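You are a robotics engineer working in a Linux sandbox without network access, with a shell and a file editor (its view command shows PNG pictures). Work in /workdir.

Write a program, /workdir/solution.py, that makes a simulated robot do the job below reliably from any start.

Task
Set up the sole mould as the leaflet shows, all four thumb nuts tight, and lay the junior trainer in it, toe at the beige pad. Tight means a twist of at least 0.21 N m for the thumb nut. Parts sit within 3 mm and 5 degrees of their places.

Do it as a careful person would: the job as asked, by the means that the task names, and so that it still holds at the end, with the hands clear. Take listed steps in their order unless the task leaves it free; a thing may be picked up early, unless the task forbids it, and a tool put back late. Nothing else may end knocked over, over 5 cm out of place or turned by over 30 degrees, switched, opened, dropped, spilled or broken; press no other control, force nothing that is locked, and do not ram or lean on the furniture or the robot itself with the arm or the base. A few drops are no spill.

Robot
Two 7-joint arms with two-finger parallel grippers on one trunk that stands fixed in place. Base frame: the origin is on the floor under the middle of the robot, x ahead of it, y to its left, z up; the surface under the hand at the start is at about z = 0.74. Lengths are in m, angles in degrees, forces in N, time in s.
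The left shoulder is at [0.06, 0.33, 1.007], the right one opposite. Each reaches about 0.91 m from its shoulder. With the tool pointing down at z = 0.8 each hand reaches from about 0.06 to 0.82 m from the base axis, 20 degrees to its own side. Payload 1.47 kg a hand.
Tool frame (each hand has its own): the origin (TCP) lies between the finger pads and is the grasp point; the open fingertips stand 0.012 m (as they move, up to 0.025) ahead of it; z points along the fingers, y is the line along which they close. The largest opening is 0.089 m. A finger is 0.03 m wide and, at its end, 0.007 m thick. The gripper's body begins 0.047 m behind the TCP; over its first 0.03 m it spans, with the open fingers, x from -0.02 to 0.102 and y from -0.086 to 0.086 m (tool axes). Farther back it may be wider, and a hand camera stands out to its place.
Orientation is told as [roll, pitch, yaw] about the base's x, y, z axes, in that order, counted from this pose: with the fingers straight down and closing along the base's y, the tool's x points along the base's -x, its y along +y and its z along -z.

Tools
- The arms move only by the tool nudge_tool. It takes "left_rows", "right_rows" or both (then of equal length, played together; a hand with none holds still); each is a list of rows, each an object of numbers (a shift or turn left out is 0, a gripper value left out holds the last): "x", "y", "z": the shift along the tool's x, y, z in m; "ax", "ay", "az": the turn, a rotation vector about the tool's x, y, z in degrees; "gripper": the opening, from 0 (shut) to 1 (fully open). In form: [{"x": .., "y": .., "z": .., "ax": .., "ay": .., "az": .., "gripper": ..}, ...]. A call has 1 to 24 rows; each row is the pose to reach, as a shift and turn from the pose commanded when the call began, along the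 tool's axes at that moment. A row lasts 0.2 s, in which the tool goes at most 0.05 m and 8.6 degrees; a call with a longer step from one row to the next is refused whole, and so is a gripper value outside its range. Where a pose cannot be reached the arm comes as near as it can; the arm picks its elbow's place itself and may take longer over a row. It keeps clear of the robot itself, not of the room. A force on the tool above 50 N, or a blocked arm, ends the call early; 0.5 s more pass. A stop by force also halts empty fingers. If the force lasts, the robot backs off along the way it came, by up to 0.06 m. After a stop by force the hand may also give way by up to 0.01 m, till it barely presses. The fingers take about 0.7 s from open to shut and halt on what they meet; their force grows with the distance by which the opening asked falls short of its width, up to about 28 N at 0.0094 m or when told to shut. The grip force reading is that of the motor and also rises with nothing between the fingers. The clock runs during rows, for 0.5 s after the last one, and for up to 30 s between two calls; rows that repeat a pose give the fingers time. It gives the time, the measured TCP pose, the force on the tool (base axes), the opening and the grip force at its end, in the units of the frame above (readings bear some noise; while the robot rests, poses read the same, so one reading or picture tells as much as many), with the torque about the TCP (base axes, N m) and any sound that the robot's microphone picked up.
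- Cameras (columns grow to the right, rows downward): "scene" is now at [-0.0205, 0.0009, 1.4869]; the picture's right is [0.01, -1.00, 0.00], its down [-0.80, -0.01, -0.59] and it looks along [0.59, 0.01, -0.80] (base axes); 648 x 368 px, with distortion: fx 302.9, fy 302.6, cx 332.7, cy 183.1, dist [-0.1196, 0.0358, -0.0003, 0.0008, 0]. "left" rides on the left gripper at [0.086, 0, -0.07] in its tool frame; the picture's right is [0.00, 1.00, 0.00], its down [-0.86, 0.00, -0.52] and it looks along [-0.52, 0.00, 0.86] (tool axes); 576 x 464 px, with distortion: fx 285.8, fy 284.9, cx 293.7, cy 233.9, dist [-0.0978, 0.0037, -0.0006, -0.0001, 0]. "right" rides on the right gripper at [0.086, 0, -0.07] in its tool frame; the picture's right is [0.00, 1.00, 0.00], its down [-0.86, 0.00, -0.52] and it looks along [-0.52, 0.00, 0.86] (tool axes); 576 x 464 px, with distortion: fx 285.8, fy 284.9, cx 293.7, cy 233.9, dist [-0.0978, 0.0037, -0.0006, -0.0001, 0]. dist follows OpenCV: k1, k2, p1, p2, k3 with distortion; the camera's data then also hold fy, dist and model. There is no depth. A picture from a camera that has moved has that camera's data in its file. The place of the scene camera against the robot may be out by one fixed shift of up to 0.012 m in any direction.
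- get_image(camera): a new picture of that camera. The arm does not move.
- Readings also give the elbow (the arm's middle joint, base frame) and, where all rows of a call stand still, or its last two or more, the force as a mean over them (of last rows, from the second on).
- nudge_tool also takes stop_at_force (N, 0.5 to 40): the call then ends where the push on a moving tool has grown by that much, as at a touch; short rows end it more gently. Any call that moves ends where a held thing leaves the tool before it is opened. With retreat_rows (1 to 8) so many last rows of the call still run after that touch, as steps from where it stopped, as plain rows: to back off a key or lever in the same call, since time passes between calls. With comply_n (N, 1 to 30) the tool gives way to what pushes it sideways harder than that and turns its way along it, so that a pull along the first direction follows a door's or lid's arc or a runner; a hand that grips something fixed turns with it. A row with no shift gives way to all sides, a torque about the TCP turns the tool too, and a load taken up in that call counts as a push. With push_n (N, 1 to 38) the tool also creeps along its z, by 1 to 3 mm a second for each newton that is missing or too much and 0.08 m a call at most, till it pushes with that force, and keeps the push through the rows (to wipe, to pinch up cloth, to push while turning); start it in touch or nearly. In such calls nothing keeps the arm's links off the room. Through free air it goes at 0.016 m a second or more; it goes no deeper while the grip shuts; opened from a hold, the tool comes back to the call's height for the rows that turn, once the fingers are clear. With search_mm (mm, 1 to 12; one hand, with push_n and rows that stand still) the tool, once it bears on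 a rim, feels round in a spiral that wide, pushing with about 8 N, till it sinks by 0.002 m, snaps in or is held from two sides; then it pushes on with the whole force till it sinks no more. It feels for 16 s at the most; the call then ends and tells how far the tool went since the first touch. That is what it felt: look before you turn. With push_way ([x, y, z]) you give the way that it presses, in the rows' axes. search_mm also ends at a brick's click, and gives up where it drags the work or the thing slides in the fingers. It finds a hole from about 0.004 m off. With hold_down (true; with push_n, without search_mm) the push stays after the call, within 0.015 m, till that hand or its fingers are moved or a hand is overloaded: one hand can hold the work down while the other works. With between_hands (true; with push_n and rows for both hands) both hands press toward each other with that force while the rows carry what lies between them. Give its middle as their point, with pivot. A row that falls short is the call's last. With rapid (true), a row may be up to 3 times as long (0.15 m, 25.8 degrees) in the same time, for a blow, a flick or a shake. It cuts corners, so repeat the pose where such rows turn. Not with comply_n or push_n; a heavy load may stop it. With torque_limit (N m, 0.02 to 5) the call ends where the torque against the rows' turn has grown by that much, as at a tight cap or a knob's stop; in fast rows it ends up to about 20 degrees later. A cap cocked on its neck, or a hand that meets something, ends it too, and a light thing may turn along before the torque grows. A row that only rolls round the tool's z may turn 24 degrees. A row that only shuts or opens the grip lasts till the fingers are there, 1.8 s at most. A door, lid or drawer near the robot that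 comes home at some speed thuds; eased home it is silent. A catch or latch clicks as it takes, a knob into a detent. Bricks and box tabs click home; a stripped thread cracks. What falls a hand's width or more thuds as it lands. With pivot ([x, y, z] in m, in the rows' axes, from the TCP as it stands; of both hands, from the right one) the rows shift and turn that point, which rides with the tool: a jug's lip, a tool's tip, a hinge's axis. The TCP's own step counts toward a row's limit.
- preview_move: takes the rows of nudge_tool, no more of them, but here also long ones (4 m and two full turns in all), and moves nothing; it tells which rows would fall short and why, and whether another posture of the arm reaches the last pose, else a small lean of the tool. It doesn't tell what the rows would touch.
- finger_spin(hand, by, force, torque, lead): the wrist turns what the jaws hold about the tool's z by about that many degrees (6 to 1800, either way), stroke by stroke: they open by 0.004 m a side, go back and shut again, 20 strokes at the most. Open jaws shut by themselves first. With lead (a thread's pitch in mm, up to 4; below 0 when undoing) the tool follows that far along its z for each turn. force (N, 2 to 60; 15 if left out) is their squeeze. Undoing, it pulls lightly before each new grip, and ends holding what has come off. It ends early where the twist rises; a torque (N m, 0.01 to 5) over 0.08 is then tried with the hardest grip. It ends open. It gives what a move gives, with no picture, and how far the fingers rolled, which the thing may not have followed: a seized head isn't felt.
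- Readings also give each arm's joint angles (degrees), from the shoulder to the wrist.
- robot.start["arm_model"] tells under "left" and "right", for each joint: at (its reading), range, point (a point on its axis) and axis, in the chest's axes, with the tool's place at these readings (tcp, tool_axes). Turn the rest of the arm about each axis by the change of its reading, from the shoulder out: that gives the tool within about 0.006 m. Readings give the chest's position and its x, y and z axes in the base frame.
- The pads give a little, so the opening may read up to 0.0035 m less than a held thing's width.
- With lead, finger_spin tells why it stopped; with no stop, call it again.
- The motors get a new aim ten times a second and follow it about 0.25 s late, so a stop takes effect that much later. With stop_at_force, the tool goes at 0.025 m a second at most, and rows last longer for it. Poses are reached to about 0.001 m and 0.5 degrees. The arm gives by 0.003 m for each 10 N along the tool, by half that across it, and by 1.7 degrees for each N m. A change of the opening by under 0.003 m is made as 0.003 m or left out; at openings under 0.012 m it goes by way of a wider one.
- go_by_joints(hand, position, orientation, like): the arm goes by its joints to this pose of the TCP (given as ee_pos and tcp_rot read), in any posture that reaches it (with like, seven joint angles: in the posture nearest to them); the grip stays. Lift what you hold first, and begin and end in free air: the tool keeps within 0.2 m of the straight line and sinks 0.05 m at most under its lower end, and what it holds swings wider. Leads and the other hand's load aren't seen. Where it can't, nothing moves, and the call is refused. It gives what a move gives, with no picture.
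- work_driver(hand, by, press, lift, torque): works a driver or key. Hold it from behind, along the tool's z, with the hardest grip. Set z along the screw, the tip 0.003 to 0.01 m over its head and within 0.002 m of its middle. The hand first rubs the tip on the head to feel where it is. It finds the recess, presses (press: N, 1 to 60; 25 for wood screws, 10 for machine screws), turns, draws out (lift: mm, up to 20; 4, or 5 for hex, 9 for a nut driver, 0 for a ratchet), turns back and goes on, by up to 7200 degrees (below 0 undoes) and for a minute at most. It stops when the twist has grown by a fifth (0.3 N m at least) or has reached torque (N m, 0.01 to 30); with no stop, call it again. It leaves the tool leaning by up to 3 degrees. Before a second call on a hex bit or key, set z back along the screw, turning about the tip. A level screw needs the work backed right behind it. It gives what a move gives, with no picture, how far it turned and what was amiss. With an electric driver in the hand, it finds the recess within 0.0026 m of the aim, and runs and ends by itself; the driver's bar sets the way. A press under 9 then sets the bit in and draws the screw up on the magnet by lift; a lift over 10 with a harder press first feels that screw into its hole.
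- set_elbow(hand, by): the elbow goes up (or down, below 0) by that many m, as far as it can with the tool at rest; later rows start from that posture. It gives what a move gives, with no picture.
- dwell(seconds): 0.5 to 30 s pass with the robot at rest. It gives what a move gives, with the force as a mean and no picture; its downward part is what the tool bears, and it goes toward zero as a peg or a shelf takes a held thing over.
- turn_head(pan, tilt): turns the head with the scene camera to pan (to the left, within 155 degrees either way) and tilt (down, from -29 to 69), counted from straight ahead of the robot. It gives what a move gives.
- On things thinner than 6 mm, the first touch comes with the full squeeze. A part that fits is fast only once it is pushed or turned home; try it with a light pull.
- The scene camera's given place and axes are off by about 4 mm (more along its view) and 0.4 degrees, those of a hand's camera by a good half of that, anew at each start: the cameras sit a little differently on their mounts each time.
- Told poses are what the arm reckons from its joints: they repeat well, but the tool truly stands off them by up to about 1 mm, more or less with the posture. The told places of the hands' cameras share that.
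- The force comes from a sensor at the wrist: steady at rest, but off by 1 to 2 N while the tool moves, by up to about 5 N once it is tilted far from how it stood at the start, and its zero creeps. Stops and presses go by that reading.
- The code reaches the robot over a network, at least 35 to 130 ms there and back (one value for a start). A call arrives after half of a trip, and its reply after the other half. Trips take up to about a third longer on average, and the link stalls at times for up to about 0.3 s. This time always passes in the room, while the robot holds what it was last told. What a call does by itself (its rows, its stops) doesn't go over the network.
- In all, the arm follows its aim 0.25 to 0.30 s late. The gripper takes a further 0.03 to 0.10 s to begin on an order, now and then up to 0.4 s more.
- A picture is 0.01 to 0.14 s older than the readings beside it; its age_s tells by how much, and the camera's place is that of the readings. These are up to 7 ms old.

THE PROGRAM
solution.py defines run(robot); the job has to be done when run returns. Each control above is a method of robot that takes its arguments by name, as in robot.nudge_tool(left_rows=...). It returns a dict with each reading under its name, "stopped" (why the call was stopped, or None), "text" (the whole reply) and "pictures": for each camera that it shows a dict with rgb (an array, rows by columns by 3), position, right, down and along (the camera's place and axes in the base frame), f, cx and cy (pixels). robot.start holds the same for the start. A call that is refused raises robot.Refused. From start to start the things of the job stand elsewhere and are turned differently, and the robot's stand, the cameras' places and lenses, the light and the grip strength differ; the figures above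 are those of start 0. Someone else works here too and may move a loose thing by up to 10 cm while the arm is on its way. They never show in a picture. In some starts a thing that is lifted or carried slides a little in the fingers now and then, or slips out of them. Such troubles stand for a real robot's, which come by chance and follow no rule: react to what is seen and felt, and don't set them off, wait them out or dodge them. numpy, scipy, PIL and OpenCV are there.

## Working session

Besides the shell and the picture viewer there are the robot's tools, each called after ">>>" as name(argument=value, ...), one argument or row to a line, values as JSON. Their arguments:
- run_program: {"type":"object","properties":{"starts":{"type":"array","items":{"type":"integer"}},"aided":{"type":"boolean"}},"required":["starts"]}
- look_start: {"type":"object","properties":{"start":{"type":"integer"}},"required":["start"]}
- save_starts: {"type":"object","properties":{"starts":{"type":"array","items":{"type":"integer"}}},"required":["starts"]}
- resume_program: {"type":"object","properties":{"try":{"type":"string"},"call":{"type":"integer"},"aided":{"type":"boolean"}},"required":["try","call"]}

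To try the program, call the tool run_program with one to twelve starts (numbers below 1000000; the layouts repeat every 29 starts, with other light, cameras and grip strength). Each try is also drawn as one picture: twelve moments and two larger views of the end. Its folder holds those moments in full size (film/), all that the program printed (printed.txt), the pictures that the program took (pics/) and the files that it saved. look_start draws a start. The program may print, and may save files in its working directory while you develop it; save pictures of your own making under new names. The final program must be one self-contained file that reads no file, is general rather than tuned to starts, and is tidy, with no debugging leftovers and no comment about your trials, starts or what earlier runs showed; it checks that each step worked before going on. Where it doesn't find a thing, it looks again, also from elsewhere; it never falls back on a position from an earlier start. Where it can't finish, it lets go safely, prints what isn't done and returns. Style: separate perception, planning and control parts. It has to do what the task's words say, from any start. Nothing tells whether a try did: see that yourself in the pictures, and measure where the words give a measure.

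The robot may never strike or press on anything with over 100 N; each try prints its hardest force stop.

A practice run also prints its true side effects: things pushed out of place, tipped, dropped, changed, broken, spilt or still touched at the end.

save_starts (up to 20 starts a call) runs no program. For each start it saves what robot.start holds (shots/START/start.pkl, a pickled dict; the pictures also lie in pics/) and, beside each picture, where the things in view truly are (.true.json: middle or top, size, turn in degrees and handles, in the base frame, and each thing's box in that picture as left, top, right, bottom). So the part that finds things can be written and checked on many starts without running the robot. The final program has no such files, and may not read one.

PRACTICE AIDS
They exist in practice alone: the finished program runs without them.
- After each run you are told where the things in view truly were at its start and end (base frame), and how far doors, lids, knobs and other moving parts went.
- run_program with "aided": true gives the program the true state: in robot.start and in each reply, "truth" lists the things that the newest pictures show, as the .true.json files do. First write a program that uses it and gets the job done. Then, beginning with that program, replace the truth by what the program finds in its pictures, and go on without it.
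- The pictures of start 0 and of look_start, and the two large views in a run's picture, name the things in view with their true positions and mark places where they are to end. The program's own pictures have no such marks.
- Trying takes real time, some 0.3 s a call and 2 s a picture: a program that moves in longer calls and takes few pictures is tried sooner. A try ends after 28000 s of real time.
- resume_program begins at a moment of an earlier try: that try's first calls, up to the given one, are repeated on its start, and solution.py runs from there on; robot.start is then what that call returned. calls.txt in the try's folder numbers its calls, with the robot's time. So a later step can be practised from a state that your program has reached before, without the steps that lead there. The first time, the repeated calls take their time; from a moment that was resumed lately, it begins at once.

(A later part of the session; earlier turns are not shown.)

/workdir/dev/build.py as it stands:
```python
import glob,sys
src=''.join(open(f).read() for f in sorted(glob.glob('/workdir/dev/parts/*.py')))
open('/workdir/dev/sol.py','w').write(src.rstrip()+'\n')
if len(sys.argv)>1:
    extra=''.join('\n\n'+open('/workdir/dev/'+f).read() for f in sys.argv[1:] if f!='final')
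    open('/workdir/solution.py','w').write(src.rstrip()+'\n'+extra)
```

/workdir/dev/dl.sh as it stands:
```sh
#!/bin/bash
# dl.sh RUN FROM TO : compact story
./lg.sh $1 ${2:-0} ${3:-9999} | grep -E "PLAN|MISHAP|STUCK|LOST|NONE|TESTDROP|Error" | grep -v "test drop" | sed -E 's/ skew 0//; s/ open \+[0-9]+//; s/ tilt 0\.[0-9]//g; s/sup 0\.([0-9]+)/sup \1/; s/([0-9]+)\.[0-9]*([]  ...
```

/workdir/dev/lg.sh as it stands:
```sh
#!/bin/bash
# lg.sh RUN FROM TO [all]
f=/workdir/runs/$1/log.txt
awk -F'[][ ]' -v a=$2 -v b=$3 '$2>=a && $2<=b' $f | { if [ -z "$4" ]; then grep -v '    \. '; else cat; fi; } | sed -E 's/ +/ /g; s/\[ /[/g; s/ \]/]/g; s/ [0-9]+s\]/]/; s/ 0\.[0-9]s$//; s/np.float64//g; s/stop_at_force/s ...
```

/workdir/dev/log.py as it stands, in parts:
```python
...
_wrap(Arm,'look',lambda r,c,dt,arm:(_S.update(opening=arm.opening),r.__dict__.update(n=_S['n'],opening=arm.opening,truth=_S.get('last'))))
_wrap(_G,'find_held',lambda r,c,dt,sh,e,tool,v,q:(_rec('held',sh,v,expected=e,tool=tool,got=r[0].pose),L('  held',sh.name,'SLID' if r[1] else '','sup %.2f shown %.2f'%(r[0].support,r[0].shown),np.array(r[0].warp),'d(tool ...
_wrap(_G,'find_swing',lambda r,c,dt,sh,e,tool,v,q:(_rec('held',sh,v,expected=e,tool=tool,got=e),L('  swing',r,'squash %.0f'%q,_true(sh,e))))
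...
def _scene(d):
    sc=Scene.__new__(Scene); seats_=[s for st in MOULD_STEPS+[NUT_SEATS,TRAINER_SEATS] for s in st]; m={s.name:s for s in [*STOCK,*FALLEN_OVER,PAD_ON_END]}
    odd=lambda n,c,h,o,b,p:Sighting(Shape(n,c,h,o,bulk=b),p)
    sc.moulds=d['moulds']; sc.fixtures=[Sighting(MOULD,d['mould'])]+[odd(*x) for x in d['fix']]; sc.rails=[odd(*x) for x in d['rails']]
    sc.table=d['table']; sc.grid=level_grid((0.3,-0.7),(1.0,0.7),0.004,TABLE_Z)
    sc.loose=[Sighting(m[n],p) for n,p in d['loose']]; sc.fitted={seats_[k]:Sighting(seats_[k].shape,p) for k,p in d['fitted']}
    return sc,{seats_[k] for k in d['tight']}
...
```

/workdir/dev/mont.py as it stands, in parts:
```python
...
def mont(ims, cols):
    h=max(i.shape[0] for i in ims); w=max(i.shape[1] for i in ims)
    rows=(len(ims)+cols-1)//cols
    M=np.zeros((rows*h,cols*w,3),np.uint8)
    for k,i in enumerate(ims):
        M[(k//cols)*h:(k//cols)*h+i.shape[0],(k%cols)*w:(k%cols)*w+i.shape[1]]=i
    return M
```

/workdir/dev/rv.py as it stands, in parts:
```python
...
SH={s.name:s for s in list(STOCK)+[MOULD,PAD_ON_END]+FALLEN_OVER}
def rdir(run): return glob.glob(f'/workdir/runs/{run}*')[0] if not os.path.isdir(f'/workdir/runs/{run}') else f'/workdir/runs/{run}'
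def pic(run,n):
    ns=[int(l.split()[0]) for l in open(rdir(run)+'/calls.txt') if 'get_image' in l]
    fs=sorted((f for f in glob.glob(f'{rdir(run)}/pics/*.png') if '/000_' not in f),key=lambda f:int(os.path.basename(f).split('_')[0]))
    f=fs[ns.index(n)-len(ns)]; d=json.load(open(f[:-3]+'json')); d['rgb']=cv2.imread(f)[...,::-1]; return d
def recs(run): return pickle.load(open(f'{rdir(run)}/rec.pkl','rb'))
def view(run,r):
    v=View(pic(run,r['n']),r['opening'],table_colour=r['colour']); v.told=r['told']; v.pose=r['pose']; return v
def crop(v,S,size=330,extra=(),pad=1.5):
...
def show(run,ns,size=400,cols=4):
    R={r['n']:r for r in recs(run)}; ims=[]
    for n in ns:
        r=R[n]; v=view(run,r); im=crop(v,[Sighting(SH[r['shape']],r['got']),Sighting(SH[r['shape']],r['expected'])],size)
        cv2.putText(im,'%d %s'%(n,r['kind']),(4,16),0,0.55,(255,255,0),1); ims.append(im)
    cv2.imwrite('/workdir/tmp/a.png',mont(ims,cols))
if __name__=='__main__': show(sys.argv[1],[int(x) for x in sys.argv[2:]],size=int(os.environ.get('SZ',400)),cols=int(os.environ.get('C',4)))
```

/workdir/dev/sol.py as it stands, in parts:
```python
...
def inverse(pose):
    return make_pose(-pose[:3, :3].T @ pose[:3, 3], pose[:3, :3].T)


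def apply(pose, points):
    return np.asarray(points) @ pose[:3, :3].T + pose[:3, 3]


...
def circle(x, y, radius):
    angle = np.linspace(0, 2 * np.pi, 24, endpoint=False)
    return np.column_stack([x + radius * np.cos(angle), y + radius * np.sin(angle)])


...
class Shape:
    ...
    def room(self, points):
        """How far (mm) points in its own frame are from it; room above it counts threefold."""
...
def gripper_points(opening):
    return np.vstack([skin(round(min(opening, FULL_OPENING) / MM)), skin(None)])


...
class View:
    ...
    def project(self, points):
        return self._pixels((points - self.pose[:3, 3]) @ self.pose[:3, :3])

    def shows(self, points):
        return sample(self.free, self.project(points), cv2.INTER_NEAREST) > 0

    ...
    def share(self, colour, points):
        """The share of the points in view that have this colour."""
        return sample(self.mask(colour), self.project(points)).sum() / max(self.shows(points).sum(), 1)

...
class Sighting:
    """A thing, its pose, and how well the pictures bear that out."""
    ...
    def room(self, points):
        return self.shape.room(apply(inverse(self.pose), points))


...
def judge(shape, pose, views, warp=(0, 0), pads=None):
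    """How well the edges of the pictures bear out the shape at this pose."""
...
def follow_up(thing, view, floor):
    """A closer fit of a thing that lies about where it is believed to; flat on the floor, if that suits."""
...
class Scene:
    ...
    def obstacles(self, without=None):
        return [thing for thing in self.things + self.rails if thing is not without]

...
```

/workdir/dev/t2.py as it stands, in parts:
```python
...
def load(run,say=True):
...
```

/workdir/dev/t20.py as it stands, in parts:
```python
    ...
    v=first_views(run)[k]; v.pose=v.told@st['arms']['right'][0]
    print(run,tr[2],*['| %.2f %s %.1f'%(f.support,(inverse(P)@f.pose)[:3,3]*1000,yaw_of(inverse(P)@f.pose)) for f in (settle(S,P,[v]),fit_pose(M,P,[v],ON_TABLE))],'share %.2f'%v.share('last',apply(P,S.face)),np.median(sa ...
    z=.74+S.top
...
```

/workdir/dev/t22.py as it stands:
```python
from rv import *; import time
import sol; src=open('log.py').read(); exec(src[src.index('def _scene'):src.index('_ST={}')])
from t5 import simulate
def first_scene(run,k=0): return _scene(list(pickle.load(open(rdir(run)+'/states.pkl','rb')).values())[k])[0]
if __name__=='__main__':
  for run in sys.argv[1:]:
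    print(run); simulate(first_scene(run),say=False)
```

```bash
cd /workdir/dev; python3 build.py >/dev/null; cat > /tmp/v1.py <<'E'
from rv import *
ims=[]
for a in sys.argv[1:]:
    run,ns=a.split(':'); R={(r['n']):r for r in recs(run) if r['kind']!='lost'}
    for n in ns.split(','):
        r=R[int(n)]; v=view(run,r); sh=SH[r['shape']]
        f=follow_up(Sighting(sh,r['expected']),v,0.74) if r['kind']=='check' else judge(sh,r['got'],[v])
        print(run,n,r['kind'],sh.name,'sup %.2f'%f.support,(f.place-r['expected'][:3,3])*1000,'share %.2f'%v.share(sh.colour,apply(f.pose,sh.face)))
        im=crop(v,[f],int(os.environ.get('SZ',300)),pad=float(os.environ.get('P',2))); cv2.putText(im,'%s %s'%(run[9:],n),(4,16),0,0.55,(255,255,0),1); ims.append(im)
cv2.imwrite('/workdir/tmp/a.png',mont(ims,int(os.environ.get('C',4))))
E
cp /tmp/v1.py cv_.py; ./py cv_.py 023_start0:296,307,286 023_start6:455,465,391,411 023_start9:345,398 023_start2:377,293; W=175 ./lg.sh 023_start6 375 391 all | cut -c1-170;  W=175 ./lg.sh 023_start6 419 429 all | cut -c1-170
```

```text
023_start0 296 check thumb nut on its side sup 0.70 [-0.44 -0.74 -0.42] share 0.00
023_start0 307 check thumb nut on its side sup 0.67 [-0.13 -0.02 -0.  ] share 0.02
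023_start0 286 near thumb nut on its side sup 0.10 [0. 0. 0.] share 0.07
023_start6 455 check thumb nut on its side sup 0.72 [ 0.37 -0.55  0.11] share 0.00
023_start6 465 check thumb nut on its side sup 0.65 [ 0.42 -0.29  0.01] share 0.00
023_start6 391 near thumb nut sup 0.03 [0. 0. 0.] share 0.00
023_start6 411 near thumb nut on its side sup 0.22 [0. 0. 0.] share 0.32
023_start9 345 check thumb nut on its side sup 0.68 [-0.46  0.24 -0.  ] share 0.00
023_start9 398 check thumb nut on its side sup 0.67 [-0.66 -1.44 -0.18] share 0.00
023_start2 377 near thumb nut on its side sup 0.20 [0. 0. 0.] share 0.18
023_start2 293 check thumb nut on its side sup 0.27 [ 0.7  -0.89  0.05] share 0.00
[375] rest thumb nut on its side sup 0.80 shown 1.00 d [-0.18 -1.77 0.] [0.01 0.01 0.4] goal 
[375] PLAN thumb nut on its side right at [-0. 20.] lean -40 skew 0 cost 4.6 open +15 [607.82 -361.77 740.] yaw -149.6 tilt 0.0 -> [554.94 -220.31 748.99] yaw -150.2 tilt
[376] . l 24 [516.2 481.2 1020.2] F [-0.2, 0.2, 0.5] T [-0.03, -0.04, 0.0] w 0.0332 0.1 j [-104 25 96 108 -21 74 15] 
[377] . l 4 [509.2 560. 1029.8] F [-0.3, 0.2, 0.5] T [-0.03, -0.06, 0.0] w 0.0332 0.1 j [-98 24 84 99 -25 80 18] 
[378] . go_by l 0 {'position': [0.5092, 0.56, 1.0298], 'orientation': [-0.2, -0.3, -153.0], 'like': [(-27.11341658366915), 0, 0, 90, 0, 80, 0]} [509. 559.9 1030.2] F [-0.
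[379] . r 12 [637.7 -411.8 900.6] F [-1.3, -0.3, -1.1] T [0.12, -0.1, -0.14] w 0.0428 0.1 j [-22 58 8 44 21 108 44] 
[380] check thumb nut on its side d [0.11 -0.37 -0.01] [-0.01 -0. -0.46] sup 0.77
[381] . r 6 [617.5 -378.8 854.] F [-1.4, -0.3, -1.4] T [0.13, -0.09, -0.15] w 0.0428 0.0 j [-21 49 7 67 22 94 41] 
[382] check thumb nut on its side d [0.08 0.36 0.01] [-0.01 -0. -1.11] sup 0.70
[383] . r 1 [617.5 -379. 854.3] F [-1.5, -0.2, -1.4] T [0.12, -0.11, -0.15] w 0.0428 0.1 j [-21 49 7 68 22 93 41] 
[384] . r 21 {'saf': 4.5} [617.2 -378.6 770.] F [-1.4, -0.2, -1.4] T [0.12, -0.1, -0.14] w 0.0428 0.1 j [-22 56 8 70 21 85 38] 
[385] . r 1 [617.3 -379.5 770.1] F [-1.4, 0.1, -1.4] T [0.16, -0.08, -0.14] w 0.0272 22.9 j [-21 56 8 70 21 85 39] 
[386] . r 4 [617.5 -379.2 810.7] F [-1.5, -0.1, -2.1] T [0.11, -0.11, -0.14] w 0.0272 23.1 j [-22 52 8 70 21 88 40] 
[387] . r 19 [540.9 -194. 788.6] F [-1.8, 0.0, -2.1] T [-0.16, -0.27, 0.18] w 0.0272 23.3 j [45 29 -13 119 -58 55 139] 
[388] . r 6 {'saf': 4.5} [540. -193.8 786.] F [-2.0, 0.2, -1.3] T [-0.13, -0.26, 0.18] w 0.0272 23.2 j [45 30 -12 119 -58 54 139] STOP stopped in row 3 (right hand): forc
[389] . r 1 [540.1 -193.9 786.] F [-2.0, -0.1, -1.3] T [-0.16, -0.29, 0.19] w 0.0337 0.0 j [45 30 -13 119 -58 54 139] 
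[390] . r 4 [540. -194.2 830.5] F [-2.1, -0.1, -1.5] T [-0.17, -0.29, 0.2] w 0.0337 0.0 j [45 23 -12 120 -56 58 134] 
[391] rest thumb nut NONE goal 
[419] check thumb nut on its side d [0.19 -0.09 -0.14] [-0.05 -0.03 -1.02] sup 0.82
[419] MISHAP there is no room for that grip
[419] PLAN thumb nut on its side right at [0. 21.] lean 55 skew 0 cost 8.5 open +10 [597.45 -366.01 739.99] yaw -150.6 tilt 0.0 -> [536.17 -215.23 748.95] yaw 119.8 tilt 
[420] . r 24 [609.1 -415.4 913.7] F [-1.5, -0.5, -1.4] T [0.17, -0.06, -0.19] w 0.0376 0.1 j [-27 64 10 37 27 120 -112] 
[421] . r 5 [606.1 -415. 910.6] F [-1.5, -0.5, -1.3] T [0.17, -0.06, -0.2] w 0.0376 0.1 j [-29 65 14 37 25 120 -132] 
[422] check thumb nut on its side d [-0.11 0.43 0.] [-0. -0. 0.81] sup 0.92
[423] . r 6 [607.9 -384.1 876.5] F [-1.5, -0.3, -1.2] T [0.13, -0.06, -0.19] w 0.0376 0.0 j [-25 61 10 48 28 112 -136] 
[424] check thumb nut on its side d [0.06 0.02 0.] [0. 0. -0.29] sup 0.90
[425] . r 1 [607.8 -384.2 876.1] F [-1.7, -0.3, -1.3] T [0.15, -0.07, -0.2] w 0.0376 0.1 j [-25 61 10 48 28 112 -136] 
[426] . r 24 {'saf': 4.5} [607.9 -383.6 783.7] F [-1.4, -0.3, -1.3] T [0.15, -0.04, -0.17] w 0.0376 0.2 j [-24 69 9 49 26 105 -141] 
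[427] . r 4 {'saf': 4.5} [608. -383.2 783.3] F [-1.5, -0.4, -1.5] T [0.17, -0.03, -0.19] w 0.0376 0.1 j [-24 69 9 49 26 105 -141] STOP stopped in row 2 (right hand): forc
[428] . r 1 [608.2 -383.3 783.6] F [-1.2, -0.3, -1.0] T [0.14, -0.02, -0.17] w 0.0376 0.0 j [-24 69 9 49 26 105 -141] 
[429] . r 10 [607.6 -384.5 876.3] F [-1.4, -0.3, -1.4] T [0.15, -0.03, -0.17] w 0.0376 0.1 j [-26 61 11 49 27 112 -136] 
[429] MISHAP the fingers did not close on the thumb nut on its side
[429] PLAN thumb nut on its side right at [0. 21.] lean 48 skew 0 cost 10.0 open +10 [597.4 -365.55 740.] yaw -150.1 tilt 0.0 -> [504.31 -144.26 739.89] yaw -120.2 tilt 0
```

View /workdir/tmp/a.png

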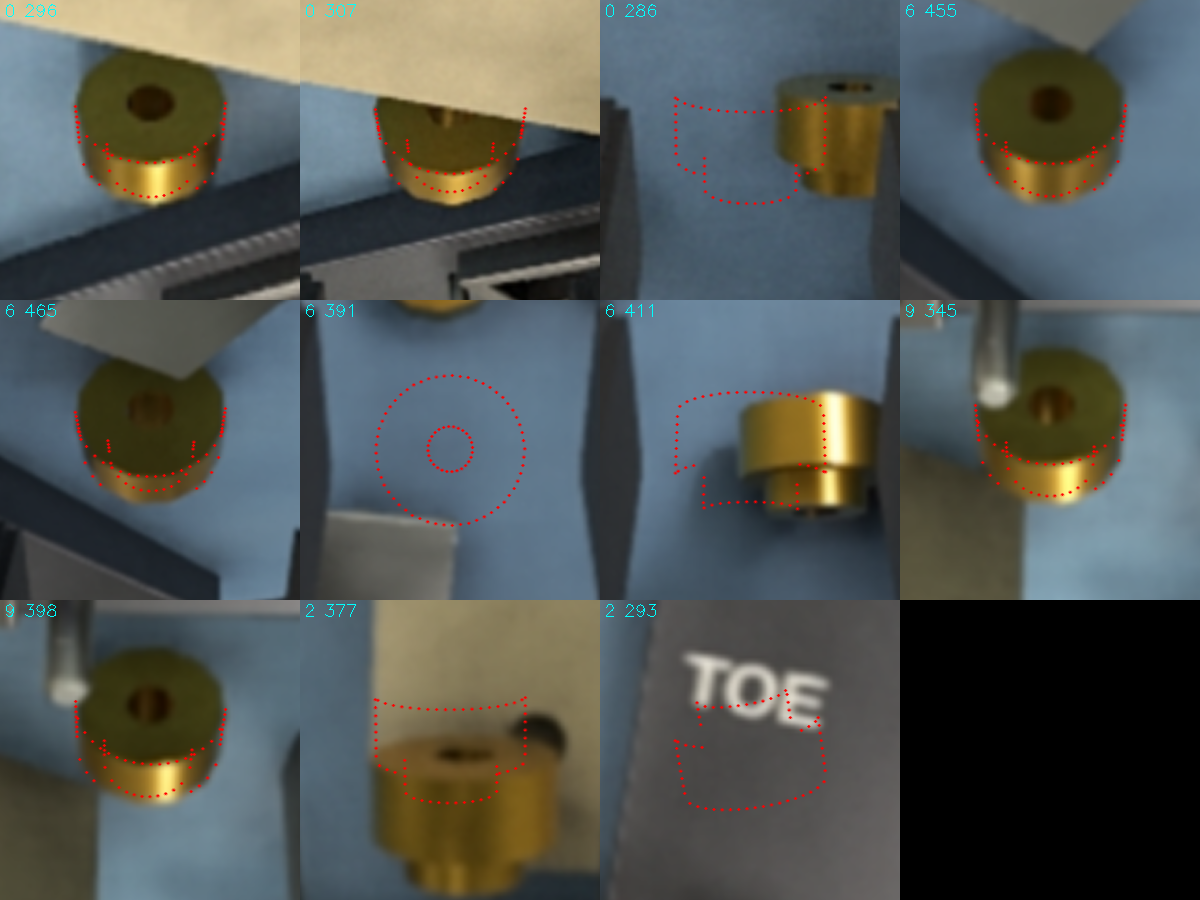

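```bash
cd /workdir/dev; cat > rm.py <<'E'
from t22 import *; from t22 import _scene
# rm.py RUN CALL opening : least room to each obstacle at the pose after that call
run=sys.argv[1]; ST=pickle.load(open(rdir(run)+'/states.pkl','rb')); MV=pickle.load(open(rdir(run)+'/moves.pkl','rb'))
for n in map(int,sys.argv[3:]):
    sc=_scene(ST[max(k for k in ST if k<=n)])[0]; m=[m for m in MV if m['n']>n][0]; P=apply(m['before'],gripper_points(float(sys.argv[2])))
    print(n,m['hand'],m['before'][:3,3]*1000,'z',m['before'][:3,2],'x',m['before'][:3,0],'low %.1f'%(P[:,2].min()*1000))
    for t in sc.obstacles():
        r=t.room(P)
        if r.min()<45: print('   ',t.shape.name,(t.place*1000).round(),'room %.1f'%r.min(),apply(inverse(m['before']),P[r.argmin()])*1000)
E
./py rm.py 023_start6 0.03 388 427 436; ls ../runs/023_start6 ../runs/023_start6/film; cat > /tmp/v2.py <<'E'
from rv import *
ims=[]
for a in sys.argv[1:]:
    run,ns=a.split(':')
    for n in ns.split(','):
        im=pic(run,int(n))['rgb'][...,::-1].copy(); cv2.putText(im,run[9:]+' '+n,(4,16),0,0.55,(255,255,0),1); ims.append(im)
cv2.imwrite('/workdir/tmp/a.png',mont(ims,int(os.environ.get('C',3))))
E
cp /tmp/v2.py fv.py; ./py fv.py 023_start6:391,422,424
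```

```text
388 right [ 540.  -193.8  786. ] z [ 0.38 -0.66 -0.64] x [ 0.32 -0.56  0.76] low 758.4
    mould base [554.   9. 740.] room 42.8 [-42.    -8.57 -80.8 ]
    sole pad [ 495. -291.  740.] room 40.0 [-11.25  22.    24.96]
    slotted cover [ 690. -211.  740.] room 40.2 [-11.25 -22.    24.96]
    yellow side pad [554. -45. 758.] room 27.1 [-42.  -60.  -89.6]
427 right [ 608.  -383.2  783.3] z [-0.41  0.71 -0.57] x [-0.29  0.5   0.82] low 756.7
    thumb nut [ 666. -385.  740.] room 26.9 [-15.    27.     6.96]
    junior trainer [ 493. -469.  740.] room 7.4 [  7.5  -27.     6.96]
    thumb nut on its side [ 597. -366.  740.] room 0.5 [-15.   -15.    24.96]
436 right [ 608.3 -383.4  784.2] z [-0.38  0.64 -0.67] x [-0.34  0.57  0.74] low 756.3
    thumb nut [ 666. -385.  740.] room 25.2 [-15.    22.    10.56]
    junior trainer [ 493. -469.  740.] room 7.5 [  7.5  -27.     6.96]
    thumb nut on its side [ 597. -366.  740.] room 0.6 [ -7.5  -15.    24.96]
../runs/023_start6:
calls.txt
film
film.png
log.txt
moves.pkl
pics
printed.txt
rec.pkl
solution.py
states.pkl
truth.pkl

../runs/023_start6/film:
00_0s.png
01_33s.png
02_76s.png
03_118s.png
04_188s.png
05_256s.png
06_416s.png
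07_518s.png
08_725s.png
09_907s.png
10_1189s.png
11_1259s.png
```

View /workdir/tmp/a.png

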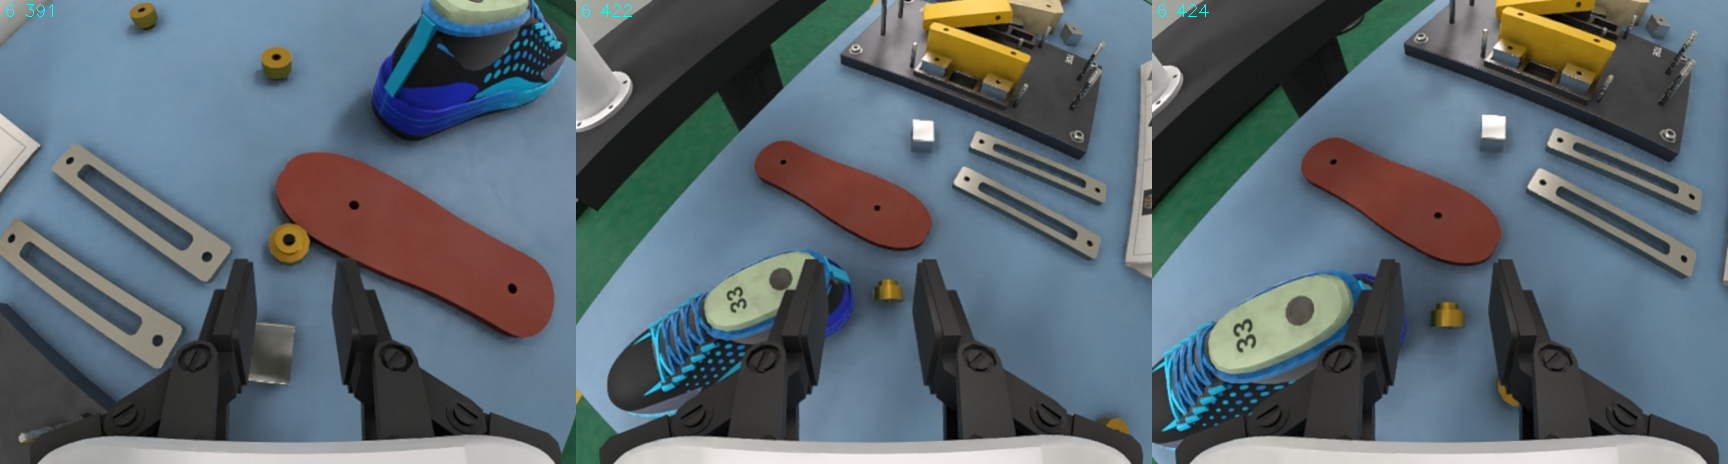

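```bash
cd /workdir/dev; W=175 ./lg.sh 023_start6 0 400 | grep -E "LOST \[|take_in" | cut -c1-170 | head; W=190 ./dl.sh 023_start0 150 237 | cut -c1-125; echo; W=190 ./dl.sh 023_start6 180 300 | cut -c1-125; echo;  W=190 ./dl.sh 023_start9 170 300 | cut -c1-125
```

```text
[39] take_in 20 missing {} 9.8s
[62] take_in [] missing {'wall block': 1}
[62] check wall block d [-0.26 -0.26 0.01] [0.01 0.02 0.62] sup 1.00 vs truth [-0.01 -1.56 0.01] -0.2 tilt 0 LOST ['wall block']
[122] take_in [] missing {'wall block': 1}
[122] check wall block d [-0.23 -1.03 -0.] [-0. -0. -3.56] sup 1.00 vs truth [-1.07 -0.75 -0.01] -0.2 tilt 0 LOST ['wall block']
[144] take_in [] missing {'wall block': 1}
[144] check wall block d [0. 0. 0.] [0. 0. 0.] sup 0.04 vs truth [-0.14 -26.82 14.91] -2.3 tilt 0 LOST ['wall block']
[169] take_in [] missing {'wall block': 1}
[169] check yellow side pad d [0.05 0.43 -0.] [0. 0.02 -0.01] sup 1.00 vs truth [-0.08 -0.53 -0.03] 0.3 tilt 0 LOST ['wall block']
[156] PLAN pad l L 0 cost 0 [418 -107 739] yaw 81 >[554 6 757].1
[167] TESTDROP pad at [554 6 804]
[177] ? pad [464 -131 762] yaw 97 tilt 5 sup 58 Δ [30 35 22] 4 tilt 0 9.4s
[177] PLAN pad r L 0 cost 0 [464 -131 762] yaw 97 tilt 5 >[554 6 757].0
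[180] lost ['pad']
[180] MISHAP the pad has been moved
[186] ? not found near [464 -131 740] 5.2s
[193] ? pad on its side [539 24 767] yaw 89 tilt 23 sup 87 Δ [0 0 0] 0 tilt 113 9.4s
[193] PLAN pad on its side l L 40 skew 36 cost 33 [539 24 767] yaw 89 tilt 23 >[752 444 740] RELAY 2.4s
[203] MISHAP the pad on its side did not come up
[213] ? pad [462 -134 759] yaw 91 tilt 4 sup 65 Δ [29 33 19] -1 tilt 0 6.6s
[213] PLAN pad r L 0 cost 0 [462 -134 759] yaw 91 tilt 4 >[554 6 757].0
[217] lost ['pad']
[217] MISHAP the pad has been moved
[223] ? not found near [462 -134 740] 6.0s
[230] ? not found near [450 0 740] 6.6s
[237] ? not found near [450 -270 740] 4.2s
[237] STUCK a pad was not found
[237] PLAN nut r L 0 cost 0 [751 -339 739] yaw 0 >[406 30 812].0

[188] ? pad [555 -41 767] yaw 94 tilt 9 sup 96 Δ [0 -0 -0] 0 tilt 9 4.8s
[188] PLAN pad l L 0 cost 0 [555 -41 767] yaw 94 tilt 9 >[554 -45 758].1
[205] PLAN pad r L 0 cost 0 [516 -207 739] yaw 85 >[555 62 757].1
[217] TESTDROP pad at [555 62 804]
[228] ? pad on its side [547 45 762] yaw 89 tilt 2 sup 66 Δ [-0 0 -4] -0 tilt 65 6.8s
[228] PLAN pad on its side r L 40 skew -36 cost 33 [547 45 762] yaw 89 tilt 2 >[647 -496 740] RELAY 14.7s
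[238] MISHAP the pad on its side did not come up
[249] ? pad on its side [536 41 767] yaw 79 tilt 23 sup 98 Δ [0 -1 0] -0 tilt 66 7.1s
[249] PLAN pad on its side l L 40 skew 36 cost 34 [536 41 767] yaw 79 tilt 23 >[736 296 740] RELAY 2.9s
[258] MISHAP the pad on its side did not come up
[267] ? pad on its side [524 51 769] yaw 88 tilt 27 sup 98 Δ [-0 -0 0] 0 tilt 62 8.4s
[267] PLAN pad on its side l L 40 skew -24 cost 30 [524 51 769] yaw 88 tilt 27 >[736 296 740] RELAY 3.3s
[269] MISHAP there is no room for that grip
[269] PLAN pad on its side l L 40 skew 36 cost 33 [524 51 768] yaw 88 tilt 27 >[736 296 740] RELAY 3.8s
[278] MISHAP the pad on its side did not come up
[287] ? not found near [523 54 740] 5.5s
[294] ? not found near [450 0 740] 8.3s
[300] ? not found near [450 270 740] 1.0s
[300] STUCK a pad was not found
[300] PLAN nut r L 0 cost 0 [749 -301 739] yaw 0 >[407 38 812].1

[170] TESTDROP pad at [578 -23 805]
[180] ? pad [526 -80 745] yaw 89 tilt 5 sup 99 Δ [-0 -1 -0] 0 tilt 5 7.8s
[180] PLAN pad r L 0 cost 2 [526 -80 745] yaw 89 tilt 5 >[605 5 758].0
[197] PLAN pad r L 8 cost 0 [466 -59 740] yaw 94 >[605 113 757].0
[208] TESTDROP pad at [512 -1 828]
[219] ? pad on its side [500 -163 739] yaw 107 sup 99 Δ [1 -1 -0] -86 tilt 90
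[219] PLAN pad on its side r L -32 cost 2 [500 -163 739] yaw 107 >[468 -358 805] tilt 89 RELAY
[233] PLAN pad on its end r L -32 cost 2 [463 -350 739] yaw 120 >[521 -273 764] tilt 90 RELAY
[236] lost ['pad on its end']
[236] MISHAP the pad on its end has been moved
[242] ? not found near [463 -350 740] 1.7s
[248] ? pad [591 -82 792] yaw 89 tilt 4 sup 97 Δ [-14 -86 34] -0 tilt 0 1.1s
[248] PLAN pad l L 0 cost 0 [591 -82 792] yaw 89 tilt 4 >[604 112 757].0
[252] lost ['pad']
[252] MISHAP the pad has been moved
[259] ? not found near [591 -82 740] 3.1s
[266] ? pad [308 188 767] yaw 22 tilt 29 sup 60 Δ [-308 182 5] -67 tilt 0 5.8s
[266] PLAN pad r L 8 cost 1 [308 188 767] yaw 22 tilt 29 >[605 113 757].0
[270] lost ['pad']
[270] MISHAP the pad has been moved
[279] ? not found near [308 188 740]
[285] ? pad [598 49 776] yaw 88 tilt 2 sup 1 Δ [-6 42 18] -1 tilt 0 3.1s
[285] PLAN pad l L 0 cost 0 [598 49 776] yaw 88 tilt 2 >[604 112 757].0
[287] lost ['pad']
[287] MISHAP the pad has been moved
[293] ? not found near [598 49 740] 3.8s
[300] ? not found near [450 0 740] 3.9s
```

```bash
cd /workdir/dev; cat > /tmp/v3.py <<'E'
from t22 import *; from t22 import _scene
ims=[]
for a in sys.argv[1:]:
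    run,ns=a.split(':'); ST=pickle.load(open(rdir(run)+'/states.pkl','rb')); R={(r['n']):r for r in recs(run) if r['kind']=='check'}
    for n in map(int,ns.split(',')):
        sc=_scene(ST[max(k for k in ST if k<n)])[0]; r=R[n]; v=view(run,r)
        for t in sc.loose:
            face=apply(t.pose,t.shape.face)
            if np.linalg.norm(t.place-r['expected'][:3,3])>0.12+t.shape.extent or v.shows(face).mean()<0.4: continue
            f=follow_up(t,v,0.74); sh=v.share('table',face)
            if f.support<0.9 and sh>0.4:
                print(n,t.shape.name,t.place*1000,'sup %.2f table %.2f shown %.2f'%(f.support,sh,v.shows(face).mean()))
                im=crop(v,[t],300,pad=3); cv2.putText(im,str(n),(4,16),0,0.55,(255,255,0),1); ims.append(im)
cv2.imwrite('/workdir/tmp/a.png',mont(ims,4))
E
./py /tmp/v3.py 023_start6:62,122,169; grep -l "LOST \[" ../runs/02[0-2]*/log.txt ../runs/01[6-9]*/log.txt | wc -l; grep -h "LOST \[" ../runs/02[0-2]*/log.txt | awk '{ if ($0 ~ /sup (0\.[89]|1\.0)/) print }' | sed -E 's/d \[.*sup/sup/; s/vs truth.*LOST/LOST/' | head -20
```

```text
62 wall block [735.61 164.53 751.59] sup 0.13 table 0.75 shown 1.00
122 wall block [735.01 164.09 752.05] sup 0.21 table 0.68 shown 1.00
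169 wall block [ 491.66 -104.41  740.06] sup 0.32 table 0.56 shown 1.00
2
```

View /workdir/tmp/a.png

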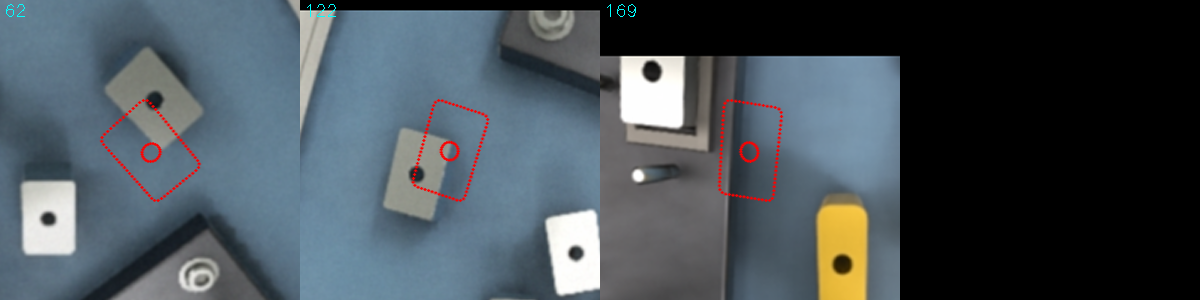

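```bash
cd /workdir/dev; W=175 ./lg.sh 023_start9 227 240 all | sed -E 's/T \[[^]]*\]//' | cut -c1-170; cat > /tmp/v4.py <<'E'
from rv import *
run=sys.argv[1]; R={r['n']:r for r in recs(run) if r['kind']!='lost'}; ims=[]
for n in map(int,sys.argv[2:]):
    im=pic(run,n)['rgb'][...,::-1].copy()
    if n in R:
        r=R[n]; v=view(run,r); sh=SH[r['shape']]
        for u,w in v.project(apply(r['got'],np.vstack([sh.edges[:,:3],sh.foot[:,:3]]))): cv2.circle(im,(int(u*16),int(w*16)),12,(0,0,255),-1,16,4)
    cv2.putText(im,str(n),(4,16),0,0.55,(255,255,0),1); ims.append(im[:,60:516])
cv2.imwrite('/workdir/tmp/a.png',mont(ims,int(os.environ.get('C',4))))
E
cp /tmp/v4.py ov.py; ./py ov.py 023_start9 233 236 238
```

```text
[227] . r 1 [506.5 -159.5 769.8] F [-1.0, 0.4, 2.8]  w 0.048 26.2 j [22 42 -3 89 3 81 1] 
[228] . r 4 [506.4 -160. 808.8] F [-0.1, 0.7, -1.3]  w 0.048 25.6 j [22 39 -3 88 3 85 2] 
[229] . r 23 [454.5 -333.5 821.] F [-0.3, 0.5, -0.9]  w 0.048 25.5 j [46 9 -22 148 -79 56 151] 
[230] . r 2 {'saf': 4.5} [454.4 -333.5 814.7] F [-0.9, 0.6, 1.0]  w 0.048 25.5 j [46 10 -21 148 -79 56 152] STOP stopped in row 2 (right hand): force
[231] . r 1 [454.5 -333.5 814.7] F [-0.3, 1.0, 0.7]  w 0.06 0.0 j [46 10 -21 148 -79 56 152] 
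[232] . r 4 [454.1 -334.1 859.] F [-0.3, 0.7, 0.2]  w 0.06 0.1 j [46 1 -21 149 -76 60 145] 
[233] rest yellow side pad on its end sup 0.92 shown 0.87 d [-0.08 0.49 -0.05] [0.02 -0. 0.43] goal vs truth [-0.96 0.86 -0.25] -0.0 tilt 90
[233] PLAN yellow side pad on its end right at [-0. 9.] lean -32 skew 0 cost 2.2 open +19 [463.91 -350.59 739.7] yaw 120.4 tilt 0.1 -> [521.03 -273.96 764.78] yaw -30.0 t
[234] . r 24 [499. -330.7 960.] F [0.1, 0.6, -1.1]  w 0.0484 25.7 j [32 21 -30 94 -5 96 -29] 
[235] . r 1 [499. -330.7 959.6] F [0.2, 0.8, -1.0]  w 0.0484 26.9 j [32 21 -30 94 -5 96 -28] 
[236] take_in [] missing {'yellow side pad': 1}
[236] check yellow side pad on its end d [0. 0. 0.] [0. 0. 0.] sup 0.00 vs truth [15.95 9.33 -133.3] 13.4 tilt 90 LOS
[236] MISHAP the yellow side pad on its end has been moved
[237] . r 20 [465.1 -355.1 903.2] F [-0.1, 0.7, 0.1]  w 0.0883 0.1 j [29 -5 -37 132 7 56 62] SOUND {'heard': 'thud, thud, thud'}
[239] . r 15 [399. -347.5 890.6] F [0.1, 0.6, 0.3]  w 0.0883 0.1 j [28 -35 -34 162 -32 37 23] 
```

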